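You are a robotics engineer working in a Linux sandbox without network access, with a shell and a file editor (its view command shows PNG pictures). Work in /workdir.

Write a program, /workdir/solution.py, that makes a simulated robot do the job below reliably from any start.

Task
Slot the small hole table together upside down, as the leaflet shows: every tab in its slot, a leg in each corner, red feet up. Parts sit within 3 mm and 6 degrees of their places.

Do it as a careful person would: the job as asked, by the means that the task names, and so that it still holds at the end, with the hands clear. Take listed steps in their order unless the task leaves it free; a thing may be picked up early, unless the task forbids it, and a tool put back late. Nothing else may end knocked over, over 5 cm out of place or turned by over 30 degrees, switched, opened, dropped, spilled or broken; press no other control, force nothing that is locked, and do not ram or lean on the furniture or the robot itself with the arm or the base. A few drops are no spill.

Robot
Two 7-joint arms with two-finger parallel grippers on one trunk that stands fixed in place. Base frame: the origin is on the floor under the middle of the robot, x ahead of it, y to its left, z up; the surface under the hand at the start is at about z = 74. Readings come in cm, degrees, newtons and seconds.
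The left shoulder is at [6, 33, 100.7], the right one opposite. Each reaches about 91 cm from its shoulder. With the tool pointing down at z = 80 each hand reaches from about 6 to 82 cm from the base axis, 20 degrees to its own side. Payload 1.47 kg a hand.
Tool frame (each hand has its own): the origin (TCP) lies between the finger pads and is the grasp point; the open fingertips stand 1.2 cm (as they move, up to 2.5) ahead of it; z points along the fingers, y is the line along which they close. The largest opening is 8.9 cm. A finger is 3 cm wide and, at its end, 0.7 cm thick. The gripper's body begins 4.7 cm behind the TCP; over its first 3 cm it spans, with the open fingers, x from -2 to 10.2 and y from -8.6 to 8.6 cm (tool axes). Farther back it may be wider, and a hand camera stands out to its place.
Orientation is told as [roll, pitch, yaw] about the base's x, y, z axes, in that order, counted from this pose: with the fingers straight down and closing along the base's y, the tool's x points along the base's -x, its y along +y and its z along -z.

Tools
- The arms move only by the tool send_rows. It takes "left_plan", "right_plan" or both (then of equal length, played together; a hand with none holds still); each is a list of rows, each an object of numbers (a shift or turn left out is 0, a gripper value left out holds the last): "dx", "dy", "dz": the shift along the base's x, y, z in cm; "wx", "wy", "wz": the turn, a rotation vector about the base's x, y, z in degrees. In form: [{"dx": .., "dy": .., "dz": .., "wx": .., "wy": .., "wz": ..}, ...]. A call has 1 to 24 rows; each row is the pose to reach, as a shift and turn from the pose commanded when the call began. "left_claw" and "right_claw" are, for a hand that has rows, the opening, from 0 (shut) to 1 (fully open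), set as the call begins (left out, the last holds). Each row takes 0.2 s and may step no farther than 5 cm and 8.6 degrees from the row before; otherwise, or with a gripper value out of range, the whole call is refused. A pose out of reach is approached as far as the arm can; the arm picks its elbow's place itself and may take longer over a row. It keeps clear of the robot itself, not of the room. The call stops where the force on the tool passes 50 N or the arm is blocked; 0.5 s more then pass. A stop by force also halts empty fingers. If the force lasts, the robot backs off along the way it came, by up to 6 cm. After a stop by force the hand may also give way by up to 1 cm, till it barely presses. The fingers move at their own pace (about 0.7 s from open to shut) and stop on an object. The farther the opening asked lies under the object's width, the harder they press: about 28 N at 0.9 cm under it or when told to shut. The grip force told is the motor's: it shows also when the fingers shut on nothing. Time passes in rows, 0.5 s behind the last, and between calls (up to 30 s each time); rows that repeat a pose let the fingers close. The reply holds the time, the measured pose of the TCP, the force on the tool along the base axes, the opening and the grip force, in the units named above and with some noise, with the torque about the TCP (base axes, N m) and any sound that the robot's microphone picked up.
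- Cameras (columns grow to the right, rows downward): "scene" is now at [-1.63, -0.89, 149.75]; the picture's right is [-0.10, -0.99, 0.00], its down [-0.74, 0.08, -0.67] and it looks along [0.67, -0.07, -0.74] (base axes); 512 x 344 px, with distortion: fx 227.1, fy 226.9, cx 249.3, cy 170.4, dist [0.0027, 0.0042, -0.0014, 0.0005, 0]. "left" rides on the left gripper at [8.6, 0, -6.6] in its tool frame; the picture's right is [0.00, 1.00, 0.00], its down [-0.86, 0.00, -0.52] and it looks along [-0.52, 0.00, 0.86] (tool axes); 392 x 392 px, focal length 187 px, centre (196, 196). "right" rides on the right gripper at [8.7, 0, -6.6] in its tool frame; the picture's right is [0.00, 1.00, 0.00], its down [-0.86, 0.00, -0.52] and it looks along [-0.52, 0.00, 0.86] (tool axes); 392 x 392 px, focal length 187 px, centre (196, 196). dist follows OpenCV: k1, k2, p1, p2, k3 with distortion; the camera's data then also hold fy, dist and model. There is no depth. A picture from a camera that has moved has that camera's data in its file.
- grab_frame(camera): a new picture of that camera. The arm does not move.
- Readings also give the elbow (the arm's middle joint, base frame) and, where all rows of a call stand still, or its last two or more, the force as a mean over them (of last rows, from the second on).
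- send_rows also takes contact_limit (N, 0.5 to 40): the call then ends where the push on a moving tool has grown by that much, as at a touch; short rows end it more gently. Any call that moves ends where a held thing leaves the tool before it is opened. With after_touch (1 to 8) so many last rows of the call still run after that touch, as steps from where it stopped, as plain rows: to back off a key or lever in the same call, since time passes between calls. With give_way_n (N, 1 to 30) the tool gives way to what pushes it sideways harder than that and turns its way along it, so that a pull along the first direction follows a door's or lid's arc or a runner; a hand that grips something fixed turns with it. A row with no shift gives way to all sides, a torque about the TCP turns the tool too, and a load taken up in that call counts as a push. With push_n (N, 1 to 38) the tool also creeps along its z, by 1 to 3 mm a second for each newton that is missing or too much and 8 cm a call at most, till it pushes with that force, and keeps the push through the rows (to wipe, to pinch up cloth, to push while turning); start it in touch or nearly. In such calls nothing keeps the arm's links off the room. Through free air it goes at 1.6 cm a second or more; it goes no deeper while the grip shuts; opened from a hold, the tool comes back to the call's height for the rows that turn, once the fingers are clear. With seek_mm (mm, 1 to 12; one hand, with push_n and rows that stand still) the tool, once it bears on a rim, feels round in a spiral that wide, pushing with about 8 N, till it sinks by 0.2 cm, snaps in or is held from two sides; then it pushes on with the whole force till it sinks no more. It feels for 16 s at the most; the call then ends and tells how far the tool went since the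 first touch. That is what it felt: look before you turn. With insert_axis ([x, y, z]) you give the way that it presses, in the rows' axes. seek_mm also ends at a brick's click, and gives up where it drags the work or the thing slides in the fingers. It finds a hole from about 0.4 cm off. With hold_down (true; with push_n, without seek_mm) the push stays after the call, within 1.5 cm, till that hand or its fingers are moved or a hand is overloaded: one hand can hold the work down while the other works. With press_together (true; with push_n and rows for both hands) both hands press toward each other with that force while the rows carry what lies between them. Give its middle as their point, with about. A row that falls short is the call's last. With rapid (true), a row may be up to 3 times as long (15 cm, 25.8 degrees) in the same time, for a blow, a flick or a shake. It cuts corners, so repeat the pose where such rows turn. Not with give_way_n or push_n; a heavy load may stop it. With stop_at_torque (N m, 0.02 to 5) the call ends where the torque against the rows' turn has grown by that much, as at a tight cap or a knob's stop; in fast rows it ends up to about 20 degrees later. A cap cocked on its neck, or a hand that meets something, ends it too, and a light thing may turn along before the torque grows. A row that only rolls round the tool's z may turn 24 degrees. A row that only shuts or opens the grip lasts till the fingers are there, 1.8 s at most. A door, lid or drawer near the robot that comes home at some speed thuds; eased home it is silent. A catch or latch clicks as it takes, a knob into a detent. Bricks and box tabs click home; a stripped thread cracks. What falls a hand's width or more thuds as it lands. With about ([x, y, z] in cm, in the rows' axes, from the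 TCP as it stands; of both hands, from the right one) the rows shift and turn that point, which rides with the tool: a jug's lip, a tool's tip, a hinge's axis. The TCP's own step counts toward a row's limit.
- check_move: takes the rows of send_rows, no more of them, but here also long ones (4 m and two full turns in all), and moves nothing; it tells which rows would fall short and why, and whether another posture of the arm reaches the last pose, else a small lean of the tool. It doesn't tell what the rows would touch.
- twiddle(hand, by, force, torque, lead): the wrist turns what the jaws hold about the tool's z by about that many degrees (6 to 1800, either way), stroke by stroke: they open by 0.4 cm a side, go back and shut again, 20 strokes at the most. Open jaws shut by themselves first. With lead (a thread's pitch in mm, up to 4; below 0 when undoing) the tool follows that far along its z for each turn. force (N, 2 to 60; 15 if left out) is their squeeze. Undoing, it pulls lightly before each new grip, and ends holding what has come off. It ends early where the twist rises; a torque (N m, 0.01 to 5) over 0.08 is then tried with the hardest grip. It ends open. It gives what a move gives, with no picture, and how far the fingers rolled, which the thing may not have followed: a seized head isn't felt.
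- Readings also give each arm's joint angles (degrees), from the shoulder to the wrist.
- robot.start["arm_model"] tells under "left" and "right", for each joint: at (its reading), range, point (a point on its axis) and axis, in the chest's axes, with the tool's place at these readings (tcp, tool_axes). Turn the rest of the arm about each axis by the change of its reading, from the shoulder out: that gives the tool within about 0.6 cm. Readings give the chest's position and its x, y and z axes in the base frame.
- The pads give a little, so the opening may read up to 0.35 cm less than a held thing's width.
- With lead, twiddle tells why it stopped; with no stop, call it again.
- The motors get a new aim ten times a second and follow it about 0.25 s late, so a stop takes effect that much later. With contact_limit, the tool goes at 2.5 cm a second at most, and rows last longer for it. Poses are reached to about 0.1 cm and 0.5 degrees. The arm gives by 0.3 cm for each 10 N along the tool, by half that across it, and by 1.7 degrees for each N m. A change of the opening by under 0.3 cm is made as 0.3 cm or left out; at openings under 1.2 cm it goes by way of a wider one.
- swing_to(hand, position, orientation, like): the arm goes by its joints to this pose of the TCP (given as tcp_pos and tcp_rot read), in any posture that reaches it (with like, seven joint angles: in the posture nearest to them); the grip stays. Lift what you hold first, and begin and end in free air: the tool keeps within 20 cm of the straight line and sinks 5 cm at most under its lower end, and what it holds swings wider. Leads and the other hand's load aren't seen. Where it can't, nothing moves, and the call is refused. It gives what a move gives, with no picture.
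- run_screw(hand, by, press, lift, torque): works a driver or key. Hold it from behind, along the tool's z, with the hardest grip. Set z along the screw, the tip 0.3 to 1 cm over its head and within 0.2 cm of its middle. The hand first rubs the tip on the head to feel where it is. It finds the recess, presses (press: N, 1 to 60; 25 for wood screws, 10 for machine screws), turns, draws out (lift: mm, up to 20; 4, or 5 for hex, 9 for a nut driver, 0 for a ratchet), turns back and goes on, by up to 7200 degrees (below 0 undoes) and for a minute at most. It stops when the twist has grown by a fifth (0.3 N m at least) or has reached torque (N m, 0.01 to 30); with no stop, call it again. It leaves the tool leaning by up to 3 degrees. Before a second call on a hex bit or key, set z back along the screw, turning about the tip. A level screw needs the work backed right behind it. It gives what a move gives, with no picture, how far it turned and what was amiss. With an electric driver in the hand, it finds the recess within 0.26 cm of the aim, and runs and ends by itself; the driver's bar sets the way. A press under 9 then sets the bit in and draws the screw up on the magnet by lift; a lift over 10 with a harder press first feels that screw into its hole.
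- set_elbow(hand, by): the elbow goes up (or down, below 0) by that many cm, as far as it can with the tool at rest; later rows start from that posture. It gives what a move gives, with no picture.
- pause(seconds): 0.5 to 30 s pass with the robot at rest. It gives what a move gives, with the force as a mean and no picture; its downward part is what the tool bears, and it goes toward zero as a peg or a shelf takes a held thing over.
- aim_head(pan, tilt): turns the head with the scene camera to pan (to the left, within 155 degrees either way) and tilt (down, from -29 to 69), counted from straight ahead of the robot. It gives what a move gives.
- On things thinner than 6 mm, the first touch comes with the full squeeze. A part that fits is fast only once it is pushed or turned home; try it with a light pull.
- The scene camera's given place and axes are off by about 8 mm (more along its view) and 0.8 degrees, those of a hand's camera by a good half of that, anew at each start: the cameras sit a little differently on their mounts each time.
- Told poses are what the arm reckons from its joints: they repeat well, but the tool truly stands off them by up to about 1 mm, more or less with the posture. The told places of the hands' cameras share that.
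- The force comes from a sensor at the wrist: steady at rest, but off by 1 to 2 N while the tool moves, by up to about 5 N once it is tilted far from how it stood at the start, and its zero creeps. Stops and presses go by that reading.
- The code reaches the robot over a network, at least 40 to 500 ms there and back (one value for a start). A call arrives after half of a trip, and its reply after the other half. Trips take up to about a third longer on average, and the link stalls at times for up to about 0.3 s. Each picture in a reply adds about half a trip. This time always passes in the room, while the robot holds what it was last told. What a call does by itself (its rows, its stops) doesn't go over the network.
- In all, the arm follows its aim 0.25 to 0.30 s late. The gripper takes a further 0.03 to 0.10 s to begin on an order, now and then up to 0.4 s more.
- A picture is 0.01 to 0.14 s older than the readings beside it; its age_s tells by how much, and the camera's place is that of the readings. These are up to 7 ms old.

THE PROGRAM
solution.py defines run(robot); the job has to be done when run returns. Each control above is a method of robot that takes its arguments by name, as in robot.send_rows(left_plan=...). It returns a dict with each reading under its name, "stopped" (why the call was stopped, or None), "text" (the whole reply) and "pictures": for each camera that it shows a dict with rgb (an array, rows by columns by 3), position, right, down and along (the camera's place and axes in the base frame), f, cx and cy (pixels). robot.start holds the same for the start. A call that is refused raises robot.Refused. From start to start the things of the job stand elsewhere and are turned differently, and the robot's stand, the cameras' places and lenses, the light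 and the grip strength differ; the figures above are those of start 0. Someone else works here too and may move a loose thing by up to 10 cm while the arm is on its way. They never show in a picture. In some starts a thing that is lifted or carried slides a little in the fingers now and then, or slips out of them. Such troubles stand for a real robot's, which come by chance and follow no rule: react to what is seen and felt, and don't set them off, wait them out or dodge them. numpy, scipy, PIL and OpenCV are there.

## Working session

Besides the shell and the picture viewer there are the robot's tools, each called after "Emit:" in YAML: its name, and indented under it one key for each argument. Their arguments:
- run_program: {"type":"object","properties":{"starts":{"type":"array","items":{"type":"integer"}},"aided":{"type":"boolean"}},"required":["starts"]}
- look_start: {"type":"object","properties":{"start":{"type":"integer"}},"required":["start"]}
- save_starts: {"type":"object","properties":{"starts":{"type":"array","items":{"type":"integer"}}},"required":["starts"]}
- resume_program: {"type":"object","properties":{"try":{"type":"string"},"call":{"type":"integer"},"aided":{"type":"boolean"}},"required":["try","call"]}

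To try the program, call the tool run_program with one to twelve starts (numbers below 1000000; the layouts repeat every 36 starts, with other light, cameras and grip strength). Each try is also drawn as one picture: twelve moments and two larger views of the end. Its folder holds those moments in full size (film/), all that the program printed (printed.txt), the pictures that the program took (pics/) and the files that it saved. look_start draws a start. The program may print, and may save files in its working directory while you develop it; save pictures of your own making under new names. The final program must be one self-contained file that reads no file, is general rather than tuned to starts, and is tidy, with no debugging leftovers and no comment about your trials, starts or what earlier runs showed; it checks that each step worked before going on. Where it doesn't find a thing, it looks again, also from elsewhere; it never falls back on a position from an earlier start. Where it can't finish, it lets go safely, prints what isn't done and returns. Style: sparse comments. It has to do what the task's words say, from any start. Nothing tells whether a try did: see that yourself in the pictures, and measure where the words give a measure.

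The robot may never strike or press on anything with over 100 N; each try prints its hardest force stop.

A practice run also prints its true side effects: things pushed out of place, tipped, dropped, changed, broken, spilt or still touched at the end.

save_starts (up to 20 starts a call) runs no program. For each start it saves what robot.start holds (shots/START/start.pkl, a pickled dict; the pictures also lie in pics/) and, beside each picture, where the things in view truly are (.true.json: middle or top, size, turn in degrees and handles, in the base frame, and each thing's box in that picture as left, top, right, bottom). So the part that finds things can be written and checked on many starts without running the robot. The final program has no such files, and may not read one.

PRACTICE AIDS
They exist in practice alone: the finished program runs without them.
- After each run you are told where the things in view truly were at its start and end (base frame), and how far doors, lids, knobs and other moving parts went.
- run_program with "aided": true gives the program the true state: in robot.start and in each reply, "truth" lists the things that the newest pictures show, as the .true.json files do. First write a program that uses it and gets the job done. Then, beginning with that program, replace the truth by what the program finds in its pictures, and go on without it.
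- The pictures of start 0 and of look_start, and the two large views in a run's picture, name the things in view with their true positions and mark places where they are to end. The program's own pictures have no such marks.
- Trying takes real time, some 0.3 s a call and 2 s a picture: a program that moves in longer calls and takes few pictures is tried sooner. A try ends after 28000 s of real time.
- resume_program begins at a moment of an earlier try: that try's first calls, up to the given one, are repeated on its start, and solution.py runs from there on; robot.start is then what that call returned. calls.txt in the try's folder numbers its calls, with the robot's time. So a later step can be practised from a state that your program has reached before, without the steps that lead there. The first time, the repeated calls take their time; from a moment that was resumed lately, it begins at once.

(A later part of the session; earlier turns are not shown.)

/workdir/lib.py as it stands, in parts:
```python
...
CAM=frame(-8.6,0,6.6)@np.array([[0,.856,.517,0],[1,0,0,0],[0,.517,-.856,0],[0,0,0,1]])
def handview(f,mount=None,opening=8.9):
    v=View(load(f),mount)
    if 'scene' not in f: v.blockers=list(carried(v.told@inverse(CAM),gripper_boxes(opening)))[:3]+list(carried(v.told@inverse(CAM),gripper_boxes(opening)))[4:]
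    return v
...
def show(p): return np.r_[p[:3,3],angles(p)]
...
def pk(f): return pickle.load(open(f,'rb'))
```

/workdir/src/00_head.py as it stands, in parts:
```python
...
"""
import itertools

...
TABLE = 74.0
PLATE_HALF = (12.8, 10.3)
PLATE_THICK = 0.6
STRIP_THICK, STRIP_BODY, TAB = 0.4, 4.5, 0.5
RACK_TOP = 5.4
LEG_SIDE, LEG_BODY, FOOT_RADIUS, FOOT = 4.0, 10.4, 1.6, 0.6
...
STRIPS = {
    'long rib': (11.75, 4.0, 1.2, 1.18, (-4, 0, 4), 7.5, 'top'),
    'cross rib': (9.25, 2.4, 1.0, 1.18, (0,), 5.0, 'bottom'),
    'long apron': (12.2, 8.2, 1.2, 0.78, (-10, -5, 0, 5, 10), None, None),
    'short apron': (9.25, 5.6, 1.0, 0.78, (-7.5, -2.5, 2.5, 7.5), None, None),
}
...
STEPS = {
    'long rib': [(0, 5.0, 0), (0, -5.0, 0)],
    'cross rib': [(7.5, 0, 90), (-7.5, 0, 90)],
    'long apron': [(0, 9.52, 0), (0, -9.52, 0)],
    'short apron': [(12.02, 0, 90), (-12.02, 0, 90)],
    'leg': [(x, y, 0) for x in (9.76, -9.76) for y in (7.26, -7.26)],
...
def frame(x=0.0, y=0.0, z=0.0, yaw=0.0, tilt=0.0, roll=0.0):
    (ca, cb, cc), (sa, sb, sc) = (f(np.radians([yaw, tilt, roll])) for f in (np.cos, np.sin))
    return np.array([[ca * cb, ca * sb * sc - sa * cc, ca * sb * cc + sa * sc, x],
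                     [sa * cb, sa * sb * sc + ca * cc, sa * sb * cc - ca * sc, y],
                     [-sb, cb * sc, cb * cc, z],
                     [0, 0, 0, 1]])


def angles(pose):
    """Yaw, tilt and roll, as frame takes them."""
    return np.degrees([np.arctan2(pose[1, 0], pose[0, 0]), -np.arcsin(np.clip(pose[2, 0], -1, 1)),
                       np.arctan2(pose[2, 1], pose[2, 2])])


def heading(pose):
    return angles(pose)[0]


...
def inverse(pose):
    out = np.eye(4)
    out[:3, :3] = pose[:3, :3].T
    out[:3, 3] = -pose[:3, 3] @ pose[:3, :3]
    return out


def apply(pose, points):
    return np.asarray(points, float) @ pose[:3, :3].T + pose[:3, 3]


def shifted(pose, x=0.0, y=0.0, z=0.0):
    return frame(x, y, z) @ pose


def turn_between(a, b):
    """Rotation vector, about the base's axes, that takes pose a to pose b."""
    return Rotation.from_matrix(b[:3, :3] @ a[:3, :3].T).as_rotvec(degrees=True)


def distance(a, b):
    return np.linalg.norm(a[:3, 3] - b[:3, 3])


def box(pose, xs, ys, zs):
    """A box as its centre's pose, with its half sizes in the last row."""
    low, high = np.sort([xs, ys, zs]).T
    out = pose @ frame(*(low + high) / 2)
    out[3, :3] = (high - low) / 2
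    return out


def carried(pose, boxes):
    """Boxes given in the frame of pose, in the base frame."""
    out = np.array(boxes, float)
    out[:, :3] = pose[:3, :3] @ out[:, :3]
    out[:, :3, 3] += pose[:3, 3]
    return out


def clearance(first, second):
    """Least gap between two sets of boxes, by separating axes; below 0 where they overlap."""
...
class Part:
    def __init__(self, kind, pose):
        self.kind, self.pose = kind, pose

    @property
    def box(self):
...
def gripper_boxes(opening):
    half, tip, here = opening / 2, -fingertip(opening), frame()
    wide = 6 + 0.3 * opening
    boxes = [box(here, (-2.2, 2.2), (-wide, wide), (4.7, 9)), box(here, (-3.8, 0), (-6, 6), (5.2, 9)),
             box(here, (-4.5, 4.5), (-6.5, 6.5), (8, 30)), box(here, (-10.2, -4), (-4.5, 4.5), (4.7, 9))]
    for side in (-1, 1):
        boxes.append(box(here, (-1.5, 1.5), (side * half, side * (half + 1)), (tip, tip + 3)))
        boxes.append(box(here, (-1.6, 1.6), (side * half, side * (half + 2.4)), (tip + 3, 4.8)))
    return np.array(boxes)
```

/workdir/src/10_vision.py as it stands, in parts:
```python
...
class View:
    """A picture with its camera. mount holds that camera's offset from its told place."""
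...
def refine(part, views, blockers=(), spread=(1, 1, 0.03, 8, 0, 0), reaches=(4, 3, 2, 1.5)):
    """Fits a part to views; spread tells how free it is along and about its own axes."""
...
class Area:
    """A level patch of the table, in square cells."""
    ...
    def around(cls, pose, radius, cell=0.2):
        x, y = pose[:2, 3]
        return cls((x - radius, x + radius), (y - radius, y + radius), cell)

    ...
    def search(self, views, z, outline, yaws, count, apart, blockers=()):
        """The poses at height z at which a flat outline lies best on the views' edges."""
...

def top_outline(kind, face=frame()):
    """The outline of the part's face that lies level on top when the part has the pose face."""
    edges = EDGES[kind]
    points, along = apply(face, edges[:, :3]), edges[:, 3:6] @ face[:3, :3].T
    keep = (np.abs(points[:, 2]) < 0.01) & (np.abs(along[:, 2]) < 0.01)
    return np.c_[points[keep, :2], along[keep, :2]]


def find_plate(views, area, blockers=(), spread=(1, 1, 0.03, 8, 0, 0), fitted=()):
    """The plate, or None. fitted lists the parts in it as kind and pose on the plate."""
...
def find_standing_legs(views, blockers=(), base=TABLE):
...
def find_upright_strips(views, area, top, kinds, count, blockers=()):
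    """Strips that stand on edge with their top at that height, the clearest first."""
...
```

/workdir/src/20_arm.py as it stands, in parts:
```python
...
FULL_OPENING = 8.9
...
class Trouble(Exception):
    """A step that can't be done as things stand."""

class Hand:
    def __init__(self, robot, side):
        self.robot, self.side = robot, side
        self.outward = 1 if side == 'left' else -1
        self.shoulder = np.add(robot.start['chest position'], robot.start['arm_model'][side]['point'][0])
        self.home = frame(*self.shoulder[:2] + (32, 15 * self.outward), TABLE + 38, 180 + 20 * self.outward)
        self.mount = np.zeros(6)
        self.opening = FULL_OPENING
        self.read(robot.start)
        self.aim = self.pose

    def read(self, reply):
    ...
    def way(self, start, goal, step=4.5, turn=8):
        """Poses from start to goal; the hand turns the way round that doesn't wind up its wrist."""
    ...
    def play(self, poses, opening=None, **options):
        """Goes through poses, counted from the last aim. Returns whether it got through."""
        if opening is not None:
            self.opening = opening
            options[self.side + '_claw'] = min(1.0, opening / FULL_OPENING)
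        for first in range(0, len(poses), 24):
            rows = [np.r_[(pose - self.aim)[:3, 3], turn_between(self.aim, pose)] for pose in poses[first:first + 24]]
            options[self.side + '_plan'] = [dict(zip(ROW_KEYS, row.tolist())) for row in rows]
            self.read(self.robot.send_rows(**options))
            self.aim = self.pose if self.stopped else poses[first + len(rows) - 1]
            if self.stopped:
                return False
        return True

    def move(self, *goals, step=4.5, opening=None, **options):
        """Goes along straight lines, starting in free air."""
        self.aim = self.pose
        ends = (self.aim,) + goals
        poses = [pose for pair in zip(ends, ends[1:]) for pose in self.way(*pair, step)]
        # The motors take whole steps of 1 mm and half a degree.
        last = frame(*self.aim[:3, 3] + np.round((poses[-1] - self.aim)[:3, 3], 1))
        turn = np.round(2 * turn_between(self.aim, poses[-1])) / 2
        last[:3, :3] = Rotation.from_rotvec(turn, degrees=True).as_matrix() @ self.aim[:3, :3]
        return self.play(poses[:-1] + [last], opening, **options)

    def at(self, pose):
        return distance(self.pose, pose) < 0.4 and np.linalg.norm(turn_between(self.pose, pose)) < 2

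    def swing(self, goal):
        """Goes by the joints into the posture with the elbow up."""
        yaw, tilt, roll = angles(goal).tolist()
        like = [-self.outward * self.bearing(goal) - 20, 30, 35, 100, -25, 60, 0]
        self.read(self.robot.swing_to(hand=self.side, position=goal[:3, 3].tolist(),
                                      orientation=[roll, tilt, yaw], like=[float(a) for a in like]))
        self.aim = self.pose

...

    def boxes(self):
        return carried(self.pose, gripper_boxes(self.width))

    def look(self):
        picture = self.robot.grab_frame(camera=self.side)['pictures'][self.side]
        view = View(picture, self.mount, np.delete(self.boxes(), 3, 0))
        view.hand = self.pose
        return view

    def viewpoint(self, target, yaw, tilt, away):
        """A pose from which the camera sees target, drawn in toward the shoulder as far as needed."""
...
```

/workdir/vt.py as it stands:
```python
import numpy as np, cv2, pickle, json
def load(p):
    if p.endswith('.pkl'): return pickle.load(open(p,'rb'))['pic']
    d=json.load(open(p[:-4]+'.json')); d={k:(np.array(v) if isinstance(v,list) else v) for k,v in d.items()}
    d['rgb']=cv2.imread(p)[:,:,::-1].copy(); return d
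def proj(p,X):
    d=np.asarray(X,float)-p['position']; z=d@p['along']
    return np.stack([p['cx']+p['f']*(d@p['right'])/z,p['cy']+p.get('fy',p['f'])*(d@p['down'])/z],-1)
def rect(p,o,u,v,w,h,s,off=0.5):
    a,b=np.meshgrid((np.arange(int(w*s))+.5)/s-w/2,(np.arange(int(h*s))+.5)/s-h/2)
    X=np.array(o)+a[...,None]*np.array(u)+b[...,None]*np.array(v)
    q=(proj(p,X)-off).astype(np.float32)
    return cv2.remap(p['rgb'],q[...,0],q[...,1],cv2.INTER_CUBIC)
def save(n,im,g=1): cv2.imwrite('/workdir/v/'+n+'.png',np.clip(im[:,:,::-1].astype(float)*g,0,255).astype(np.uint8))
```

```bash
cd /workdir && python3 - <<'E'
s=open('src/20_arm.py').read()
s=s.replace('''        poses = [pose for pair in zip(ends, ends[1:]) for pose in self.way(*pair, step)]
''','''        poses = [pose for start, end in zip(ends, goals) for pose in self.way(start, end, step) + [end]]
''')
s=s.replace("return self.play(poses[:-1] + [last], opening, **options)","return self.play(poses[:-2] + [last, last], opening, **options)")
s=s.replace('''class Hand:
''','''class Dropped(Trouble):
    """The part has left the fingers."""


class Hand:
''')
s=s.replace('''        self.opening = FULL_OPENING
        self.read(robot.start)
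''','''        self.held = None
        self.read(robot.start)
''').replace("            self.opening = opening\n","")
s=s.replace('''            if self.stopped:
                return False
        return True
''','''            if self.held and self.width < self.held.thickness - 0.25:
                raise Dropped(f'the {self.held.kind} slipped out of the fingers')
            if self.stopped:
                return False
        return True
''')
s=s.replace('''    def boxes(self):
        return carried(self.pose, gripper_boxes(self.width))
''','''    def load(self):
        """The held part in the base frame."""
        return Part(self.held.kind, self.pose @ self.held.pose)

    def boxes(self, pose=None):
        boxes = list(gripper_boxes(self.width)) + ([self.held.box] if self.held else [])
        return carried(self.pose if pose is None else pose, boxes)
''')
s=s.replace('''        view = View(picture, self.mount, np.delete(self.boxes(), 3, 0))
        view.hand = self.pose
        return view
''','''        return View(picture, self.mount, carried(self.pose, gripper_boxes(self.width)[1:]))
''')
open('src/20_arm.py','w').write(s)
s=open('src/00_head.py').read()
a=s.index("    boxes = [box(here, (-2.2");b=s.index("    for side in (-1, 1):\n        boxes.append")
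s=s[:a]+'''    camera = box(here, (-10.2, -3.8), (-4.5, 4.5), (4.7, 9))
    boxes = [camera, box(here, (-2.2, 2.2), (-wide, wide), (4.7, 9)), box(here, (-3.8, 0), (-6, 6), (5.2, 9)),
             box(here, (-4.5, 4.5), (-6.5, 6.5), (8, 30))]
'''+s[b:]
s=s.replace('''        self.kind, self.pose = kind, pose
''','''        self.kind, self.pose = kind, pose
        self.thickness = LEG_SIDE if kind == 'leg' else STRIP_THICK
''')
open('src/00_head.py','w').write(s)
s=open('lib.py').read()
s=s.replace("list(carried(v.told@inverse(CAM),gripper_boxes(opening)))[:3]+list(carried(v.told@inverse(CAM),gripper_boxes(opening)))[4:]","list(carried(v.told@inverse(CAM),gripper_boxes(opening)))[1:]")
open('lib.py','w').write(s)
s=open('src/10_vision.py').read()
s=s.replace('''

def top_outline(''','''
    def bare_table(self, views, blockers):
        """For each cell, how far it lies from anything that hasn't the table's colour."""
        votes = np.zeros(self.points.shape[:2])
        looked = votes > 0
        for view in views:
            picture, seen = self.picture(view, TABLE, blockers)
            tint = np.log(cv2.GaussianBlur(picture, (0, 0), 1).clip(0) + 8)
            tint = tint[..., ::2] - tint[..., 1:2]
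            warm = seen & (tint[..., 0] - tint[..., 1] > 0.3)
            if warm.sum() > 100:
                wood = (np.abs(tint - np.median(tint[warm], 0)) < (0.12, 0.2)).all(2)
                votes += seen * np.where(wood, 1.5, -1)
                looked |= seen
        points = np.c_[self.points.reshape(-1, 2), np.full(votes.size, TABLE + 0.3)]
        covered = np.zeros(votes.size, bool)
        for b in blockers:
            covered |= (np.abs((points - b[:3, 3]) @ b[:3, :3]) < b[3, :3] + 2).all(1)
        bare = (votes > 0) | covered.reshape(votes.shape)
        return cv2.distanceTransform(np.pad(bare, 1).astype(np.uint8), cv2.DIST_L2, 5)[1:-1, 1:-1] * self.cell

    def value(self, cells, points):
        index = (np.atleast_2d(points)[:, :2] - self.points[0, 0]) / self.cell
        return map_coordinates(cells, index.T[::-1], order=1)


def top_outline(''')
open('src/10_vision.py','w').write(s)
E
cat > src/30_job.py <<'E'

# ---------------------------------------------------------------- the job

STIFFNESS = 21.0
GRIP_DEPTH = {'strip': 0.6, 'leg': 1.4}
OPENING = {'strip': 2.2, 'leg': 6.5}

# Heights above its seat at which a part may first catch on something.
RIMS = {'long rib': (0.5,), 'cross rib': (4.5, 2.25, 0.5), 'long apron': (4.5, 0.5),
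        'short apron': (4.5, 0.5), 'leg': (4.5,)}


def family(kind):
    return 'leg' if kind == 'leg' else 'strip'


def seat_of(kind, place):
    x, y, yaw = place
    return frame(x, y, LEG_BODY + FOOT if kind == 'leg' else STRIP_BODY, yaw)


def alike(kind, pose):
    """The poses in which a part looks the same."""
    return [pose @ frame(yaw=yaw) for yaw in range(0, 360, 90 if kind == 'leg' else 180)]


def nearest_alike(kind, pose, to):
    return min(alike(kind, pose), key=lambda other: np.linalg.norm(turn_between(other, to)))


def grasps(kind):
    """Poses of the hand on a part, each with what speaks against it."""
    depth = GRIP_DEPTH[family(kind)]
    if kind == 'leg':
        return [(frame(max(0, tilt - 45) / 15, 0, -depth, tilt=tilt), abs(tilt - 15) / 15)
                for tilt in (15, 0, 30, 45, 60)]
    return [(frame(x, 0, -depth, tilt=tilt), abs(tilt - 25) / 12 + abs(x) / 2)
            for tilt, x in ((25, 0), (35, 0), (15, -1.5), (45, 0), (35, 2), (45, 2), (25, -2), (45, 4))]


def search_patterns():
    """Small loops, as shifts and turns, that widen until a part finds its way in."""
    for radius, turn in ((0.15, 0), (0.2, 0), (0.2, 0.5), (0.2, -0.5), (0.25, 0), (0.3, 0.5), (0.3, -0.5), (0.35, 0)):
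        across = [frame(0, y * radius, 0, turn) for y in (0.5, 1, 0.5, 0, -0.5, -1, -0.5)]
        circling = [frame(radius * np.sin(a), -radius * np.cos(a), 0, turn) for a in np.radians(range(0, 361, 30))]
        yield across + circling


class Job:
    def __init__(self, robot):
        self.robot = robot
        self.hands = [Hand(robot, side) for side in ('left', 'right')]
        self.plate = None
        self.fitted = []
        self.loose = []
        self.racks = []
        self.area = self.room = None

    # What stands where

    def assembly(self):
        return [self.plate] + [Part(kind, self.plate.pose @ seat) for kind, seat in self.fitted]

    def obstacles(self, *but):
        parts = (self.assembly() if self.plate else []) + self.loose
        return [part.box for part in parts if not any(part is other for other in but)]

    def rack_boxes(self):
        return [box(slot.pose, (-8, 8), (-1.9, 1.9), (-RACK_TOP, -3.4)) for slot in self.racks]

    def open_seats(self, kind):
        seats = [seat_of(kind, place) for place in STEPS[kind]]
        return [seat for seat in seats if all(distance(seat, taken) > 1 for _, taken in self.fitted)]

    # Moving about

    def use(self, hand):
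        for other in self.hands:
            if other is not hand and not other.at(other.home):
                self.travel(other, other.home, opening=FULL_OPENING)

    def travel(self, hand, goal, opening=None):
        """Up, across and down, as low as hand and load can pass."""
        obstacles = self.obstacles()
        for z in np.arange(min(hand.pose[2, 3], goal[2, 3]), TABLE + 35, 1.5).tolist() + [TABLE + 35]:
            start, end = (shifted(pose, z=max(0, z - pose[2, 3])) for pose in (hand.pose, goal))
            if all(clearance(hand.boxes(pose), obstacles) > 1.2 for pose in [start] + hand.way(start, end, 2)):
                break
        if distance(hand.pose, start) > 0.1 and not hand.move(start, step=3):
            raise Trouble('the hand met something on its way up')
        through = hand.move(end, opening=opening)
        if through and not hand.at(end):
            hand.move(shifted(hand.pose, z=max(0, TABLE + 25 - hand.pose[2, 3])))
            hand.swing(shifted(end, z=max(0, TABLE + 25 - end[2, 3])))
            through = hand.move(end)
        if through and distance(end, goal) > 0.1:
            through = hand.move(goal, step=2.5, contact_limit=12)
        if not (through and hand.at(goal)):
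            raise Trouble('the hand could not get to where it was going')

    def look_at(self, hand, target, yaw=180, tilt=25, away=28):
        pose = hand.viewpoint(target, yaw, tilt, away)
        if pose is None:
            return []
        self.use(hand)
        self.travel(hand, shifted(pose, z=max(0, TABLE + 16 - pose[2, 3])), FULL_OPENING)
        return [hand.look()]

    # Finding the kit

    def unfold(self):
        for hand in self.hands:
            above = shifted(hand.pose, z=max(0, hand.home[2, 3] - hand.pose[2, 3]))
            hand.move(above, frame(*hand.home[:3, 3], *angles(above)), opening=FULL_OPENING)
        for hand in self.hands:
            hand.swing(hand.home)

    def plate_guesses(self):
        for pan in (0, 25, -25):
            self.use(None)
            self.robot.aim_head(pan=pan, tilt=45)
            view = View(self.robot.grab_frame(camera='scene')['pictures']['scene'])
            area = Area((30, 95), (-50, 50), 0.4)
            yield area.search([view], TABLE + PLATE_THICK, top_outline('plate'), range(0, 180, 3), 1, 2)[0][0]
        for y in (0, 20, -20):
            yield frame(60, y, TABLE)

    def calibrate(self, hand):
        """Views of the plate from all round, which also tell how the hand's camera sits."""
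        for _ in range(3):
            views, plates = [], []
            for x, y, turn, tilt, away in ((0, 0, 0, 30, 30), (0, 0, -90, 30, 27), (0, 0, -50, 0, 27),
                                           (-4, 0, 45, 15, 28), (-8, 8, 0, 10, 34), (0, 14, 0, 30, 28)):
                target = self.plate.pose[:3, 3] + (x, y * hand.outward, 0)
                for view in self.look_at(hand, target, 180 + turn * hand.outward, tilt, away):
                    views.append(view)
                    plates.append(find_plate([view], Area.around(self.plate.pose, 16), spread=(1, 1, 1, 5, 1, 1)))
                if not any(plates):
                    return []
            plates = [plate for plate in plates if plate]
            mount, self.plate, support = calibrate(plates)
            log('mount', mount, show(self.plate.pose), support, len(plates))
            if len(plates) >= 4 and support > 0.75:
                hand.mount[:] = mount
                return views
            self.plate = Part('plate', frame(*plates[-1].pose[:2, 3], TABLE + PLATE_THICK, heading(plates[-1].pose)))
        return []

    def survey(self):
        for guess in self.plate_guesses():
            self.plate, views = Part('plate', guess), []
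            for hand in self.hands:
                seen = self.calibrate(hand)
                if not seen:
                    break
                views += seen
                for x, y, tilt, away in ((0, 28, 30, 28), (6, 28, 35, 42), (-14, 28, 10, 36)):
                    views += self.look_at(hand, self.plate.pose[:3, 3] + (x, y * hand.outward, 0), 180, tilt, away)
            else:
                break
        else:
            self.plate = None
            raise Trouble('the plate was not found')
        self.area = Area.around(self.plate.pose, 50, 0.5)
        legs = find_standing_legs(views)
        strips = find_upright_strips(views, Area.around(self.plate.pose, 45), TABLE + RACK_TOP, STRIPS, 12,
                                     [leg.box for leg in legs])
        self.loose = legs + strips
        self.racks = [Part(strip.kind, strip.pose) for strip in strips]
        self.room = self.area.bare_table(views, self.obstacles() + self.rack_boxes())
        for p in self.loose: log(p.kind, show(p.pose)[:4], round(getattr(p, 'likeness', 0) or p.support, 2))
        keep('survey', dict(views=[slim(v) for v in views], room=self.room))

    def follow_plate(self, hand, view):
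        """Updates the plate from a view. Returns whether it showed."""
        held = [hand.load().box] if hand.held else []
        plate = refine(self.plate, [view], self.obstacles(self.plate) + held, (0.5, 0.5, 0.03, 3, 0, 0))
        if plate.support < 0.65 or plate.count < 40:
            plate = find_plate([view], Area.around(self.plate.pose, 15), [p.box for p in self.loose] + held,
                               fitted=self.fitted)
            log('plate searched', plate and show(plate.pose))
        if plate:
            self.plate = Part('plate', nearest_alike('plate', plate.pose, self.plate.pose))
        return plate is not None

    # Planning

    def ways_to_hold(self, part, hands=None):
        """Hand, part pose, grasp and merit for each way in which a loose part can be taken."""
        obstacles, gripper = self.obstacles(part), gripper_boxes(OPENING[family(part.kind)])
        for hand, pose, (grasp, cost) in itertools.product(hands or self.hands, alike(part.kind, part.pose),
                                                           grasps(part.kind)):
            reserve = min(hand.reserve(shifted(pose @ grasp, z=z)) for z in (0, 7))
            if reserve > 0.7 and clearance(carried(pose @ grasp, gripper), obstacles) > 0.25:
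                yield hand, pose, grasp, reserve, cost

    def plans(self, ways, kind, target, obstacles=None):
        """The ways to hold that also reach target, with the part's pose there, the best first."""
        plans, gripper = [], gripper_boxes(OPENING[family(kind)])
        for (hand, pose, grasp, reserve, cost), end in itertools.product(ways, alike(kind, target)):
            reserve = min(reserve, *(hand.reserve(shifted(end @ grasp, z=z)) for z in (0, 7)))
            if reserve > 1 and (obstacles is None or clearance(carried(end @ grasp, gripper), obstacles) > 0.25):
                plans.append(Plan(min(reserve, 6) - cost, hand, pose, grasp, end))
        return sorted(plans, key=lambda plan: -plan.merit)

    def ease(self, plate_pose, ways):
        """The merit of the hardest strip still to fit, were the plate at that pose."""
        least = np.inf
        for kind, options in ways:
            for seat in self.open_seats(kind):
                plans = self.plans(options, kind, plate_pose @ seat)
                least = min(least, plans[0].merit if plans else -np.inf)
                if least == -np.inf:
                    return least
        return least

    def working_place(self):
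        """Where the plate should lie for the arms to reach all its slots."""
        legs = [part for part in self.loose if part.kind == 'leg']
        self.loose = [part for part in self.loose if part.kind != 'leg']
        ways = [(part.kind, list(self.ways_to_hold(part))) for part in self.loose]
        ways = [(kind, options) for kind, options in ways if options]
        self.loose += legs
        start, racks = self.plate.pose, self.rack_boxes() + [p.box for p in self.loose if p.kind != 'leg']
        best, best_merit = start, min(self.ease(start, ways) + 2.5, 3)
        snug = min(0.6, clearance([self.plate.box], racks) - 0.05)
        inner = [(i * (PLATE_HALF[0] - 2), j * (PLATE_HALF[1] - 2), 0) for i in (-1, 0, 1) for j in (-1, 0, 1)]
        for x, y in sorted(itertools.product(range(-20, 1), np.arange(-9, 9.1, 1.5)), key=lambda s: np.hypot(*s)):
            cost = 0.15 * np.hypot(x, y)
            if 3 - cost <= best_merit:
                break
            steps = [Part('plate', shifted(start, share * x, share * y)) for share in (0.2, 0.4, 0.6, 0.8, 1)]
            if (clearance([step.box for step in steps], racks) < snug
                    or min(self.area.value(self.room, apply(step.pose, inner)).min() for step in steps) < 1):
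                continue
            cost += 0.4 * sum(clearance([step.box for step in steps], [leg.box]) < 2 for leg in legs)
            merit = min(self.ease(steps[-1].pose, ways), 3) - cost
            if merit > best_merit:
                best, best_merit = steps[-1].pose, merit
        return best, best_merit

E
python3 - <<'E'
s=open('/workdir/src/30_job.py').read()
s=s.replace("def family(","Plan = collections.namedtuple('Plan', 'merit hand start grasp end')\n\n\ndef family(",1).replace("(4.5,)}\n\n\nPlan","(4.5,)}\n\nPlan")
open('/workdir/src/30_job.py','w').write(s)
s=open('/workdir/src/00_head.py').read()
s=s.replace("import itertools","import collections\nimport itertools")
open('/workdir/src/00_head.py','w').write(s)
E
cat >> lib.py <<'E'
def log(*a): print(*a)
def keep(*a): pass
def slim(v): return None
class FakeRobot:
    def __init__(s,n=0): s.start=pk(f'/workdir/shots/{n}/start.pkl')
def layout(n):
    th={}
    for c in ['scene','left','right']:
        for t in json.load(open(f'/workdir/shots/{n}/pics/000_{c}.true.json'))['things']: th[(t['name'],tuple(t['centre']))]=t
    J=Job(FakeRobot(n))
    for (nm,c),t in th.items():
        if 'hole plate' in nm: J.plate=Part('plate',frame(c[0],c[1],74.6,t['yaw']))
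        elif 'tube leg' in nm: J.loose.append(Part('leg',frame(c[0],c[1],85,t['yaw'])))
        elif nm in STRIPS: J.loose.append(Part(nm,frame(c[0],c[1],79.4,t['yaw']))); J.racks.append(J.loose[-1])
    rx=J.racks[0].pose[0,3]; yc=min(p.pose[1,3] for p in J.racks if p.kind=='long apron')-17.4
    J.area=Area.around(J.plate.pose,50,.5); P=J.area.points
    J.room=np.clip(np.minimum(np.minimum(P[...,0]-(rx-25),rx+18-P[...,0]),np.minimum(P[...,1]-(yc-45),yc+36-P[...,1])),0,99)
    return J
E
cat > t7.py <<'E'
from lib import *
for n in range(36):
    J=layout(n); t=time.time(); w,m=J.working_place()
    blocked=[p.kind for p in J.loose if not list(J.ways_to_hold(p))]
    sw=[Part('plate',shifted(J.plate.pose,*(w-J.plate.pose)[:2,3]*s)).box for s in (.2,.4,.6,.8,1)]
    print(n,len(J.loose),show(J.plate.pose)[[0,1,3]],(w-J.plate.pose)[:2,3],round(m,1),'park',sum(clearance(sw,[l.box])<2 for l in J.loose if l.kind=='leg'),blocked,round(time.time()-t,1))
E
python3 t7.py
```

```text
0 12 [ 75.1  -0.9 -93. ] [0. 0.] 3 park 0 ['long rib', 'long apron', 'long rib', 'long apron', 'cross rib', 'short apron', 'cross rib', 'short apron'] 0.1
1 12 [ 63.2  -0.9 -97. ] [0. 0.] 3 park 0 ['long rib', 'long apron', 'long rib', 'long apron', 'cross rib', 'short apron', 'cross rib', 'short apron'] 0.1
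2 12 [ 54.7   6.8 -91. ] [0. 0.] 3 park 0 ['long rib', 'long apron', 'long rib', 'long apron', 'cross rib', 'short apron', 'cross rib', 'short apron'] 0.1
3 12 [  61.8    2.  -178. ] [0. 0.] 3 park 0 ['long rib', 'long apron', 'long rib', 'long apron', 'cross rib', 'short apron', 'cross rib', 'short apron'] 0.1
4 12 [ 71.6  12.  -86. ] [0. 0.] 3 park 0 ['long rib', 'long apron', 'long rib', 'long apron', 'cross rib', 'short apron', 'cross rib', 'short apron'] 0.1
5 12 [  58.2    4.4 -100. ] [0. 0.] 3 park 0 ['long rib', 'long apron', 'long rib', 'long apron', 'cross rib', 'short apron', 'cross rib', 'short apron'] 0.1
6 12 [ 62.8  -3.5 -92. ] [0. 0.] 3 park 0 ['long rib', 'long apron', 'long rib', 'long apron', 'cross rib', 'short apron', 'cross rib', 'short apron'] 0.1
7 12 [ 59.1   0.8 104. ] [0. 0.] 3 park 0 ['long rib', 'long apron', 'long rib', 'long apron', 'cross rib', 'short apron', 'cross rib', 'short apron'] 0.1
8 12 [65.7  0.1 -7. ] [0. 0.] 3 park 0 ['long rib', 'long apron', 'long rib', 'long apron', 'cross rib', 'short apron', 'cross rib', 'short apron'] 0.1
9 12 [ 73.1  14.  -91. ] [0. 0.] 3 park 0 ['long rib', 'long apron', 'long rib', 'long apron', 'cross rib', 'short apron', 'cross rib', 'short apron'] 0.1
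10 12 [ 67.9   2.2 -90. ] [0. 0.] 3 park 0 ['long rib', 'long apron', 'long rib', 'long apron', 'cross rib', 'short apron', 'cross rib', 'short apron'] 0.1
11 12 [  47.6    9.5 -177. ] [0. 0.] 3 park 0 ['long rib', 'long apron', 'long rib', 'long apron', 'cross rib', 'short apron', 'cross rib', 'short apron'] 0.1
12 12 [ 65.1   2.5 -92. ] [0. 0.] 3 park 0 ['long rib', 'long apron', 'long rib', 'long apron', 'cross rib', 'short apron', 'cross rib', 'short apron'] 0.1
13 12 [63.6  5.4 96. ] [0. 0.] 3 park 0 ['long rib', 'long apron', 'long rib', 'long apron', 'cross rib', 'short apron', 'cross rib', 'short apron'] 0.1
14 12 [ 62.2   2.9 -84. ] [0. 0.] 3 park 0 ['long rib', 'long apron', 'long rib', 'long apron', 'cross rib', 'short apron', 'cross rib', 'short apron'] 0.1
15 12 [ 58.8  16.7 -94. ] [0. 0.] 3 park 0 ['long rib', 'long apron', 'long rib', 'long apron', 'cross rib', 'short apron', 'cross rib', 'short apron'] 0.1
16 12 [ 68.8  13.3 -81. ] [0. 0.] 3 park 0 ['long rib', 'long apron', 'long rib', 'long apron', 'cross rib', 'short apron', 'cross rib', 'short apron'] 0.1
17 12 [67.8 10.7 -1. ] [0. 0.] 3 park 0 ['long rib', 'long apron', 'long rib', 'long apron', 'cross rib', 'short apron', 'cross rib', 'short apron'] 0.1
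18 12 [ 57.3   3.6 107. ] [0. 0.] 3 park 0 ['long rib', 'long apron', 'long rib', 'long apron', 'cross rib', 'short apron', 'cross rib', 'short apron'] 0.1
19 12 [ 73.4  12.1 -92. ] [0. 0.] 3 park 0 ['long rib', 'long apron', 'long rib', 'long apron', 'cross rib', 'short apron', 'cross rib', 'short apron'] 0.1
20 12 [ 64.5  10.4 -84. ] [0. 0.] 3 park 0 ['long rib', 'long apron', 'long rib', 'long apron', 'cross rib', 'short apron', 'cross rib', 'short apron'] 0.1
21 12 [ 64.1  12.9 -99. ] [0. 0.] 3 park 0 ['long rib', 'long apron', 'long rib', 'long apron', 'cross rib', 'short apron', 'cross rib', 'short apron'] 0.1
22 12 [ 71.9  -1.7 -77. ] [0. 0.] 3 park 1 ['long rib', 'long apron', 'long rib', 'long apron', 'cross rib', 'short apron', 'cross rib', 'short apron'] 0.1
23 12 [61.8 11.1  8. ] [0. 0.] 3 park 0 ['long rib', 'long apron', 'long rib', 'long apron', 'cross rib', 'short apron', 'cross rib', 'short apron'] 0.1
24 12 [ 62.9   5.5 -84. ] [0. 0.] 3 park 0 ['long rib', 'long apron', 'long rib', 'long apron', 'cross rib', 'short apron', 'cross rib', 'short apron'] 0.1
25 12 [  67.    2. -174.] [0. 0.] 3 park 0 ['long rib', 'long apron', 'long rib', 'long apron', 'cross rib', 'short apron', 'cross rib', 'short apron'] 0.1
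26 12 [ 67.3   6.2 -85. ] [0. 0.] 3 park 0 ['long rib', 'long apron', 'long rib', 'long apron', 'cross rib', 'short apron', 'cross rib', 'short apron'] 0.1
27 12 [ 58.8   8.5 -85. ] [0. 0.] 3 park 0 ['long rib', 'long apron', 'long rib', 'long apron', 'cross rib', 'short apron', 'cross rib', 'short apron'] 0.1
28 12 [ 65.8   7.2 -94. ] [0. 0.] 3 park 0 ['long rib', 'long apron', 'long rib', 'long apron', 'cross rib', 'short apron', 'cross rib', 'short apron'] 0.1
29 12 [61.8 11.8 -9. ] [0. 0.] 3 park 0 ['long rib', 'long apron', 'long rib', 'long apron', 'cross rib', 'short apron', 'cross rib', 'short apron'] 0.1
30 12 [57.9  9.   0. ] [0. 0.] 3 park 0 ['long rib', 'long apron', 'long rib', 'long apron', 'cross rib', 'short apron', 'cross rib', 'short apron'] 0.1
31 12 [ 70.2   5.7 -88. ] [0. 0.] 3 park 0 ['long rib', 'long apron', 'long rib', 'long apron', 'cross rib', 'short apron', 'cross rib', 'short apron'] 0.1
32 12 [67.1 -6.3 80. ] [0. 0.] 3 park 0 ['long rib', 'long apron', 'long rib', 'long apron', 'cross rib', 'short apron', 'cross rib', 'short apron'] 0.1
33 12 [ 72.3  -7.3 -80. ] [0. 0.] 3 park 0 ['long rib', 'long apron', 'long rib', 'long apron', 'cross rib', 'short apron', 'cross rib', 'short apron'] 0.1
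34 12 [  65.9    5.7 -101. ] [0. 0.] 3 park 0 ['long rib', 'long apron', 'long rib', 'long apron', 'cross rib', 'short apron', 'cross rib', 'short apron'] 0.1
35 12 [ 69.1  11.7 -84. ] [0. 0.] 3 park 0 ['long rib', 'long apron', 'long rib', 'long apron', 'cross rib', 'short apron', 'cross rib', 'short apron'] 0.1
```

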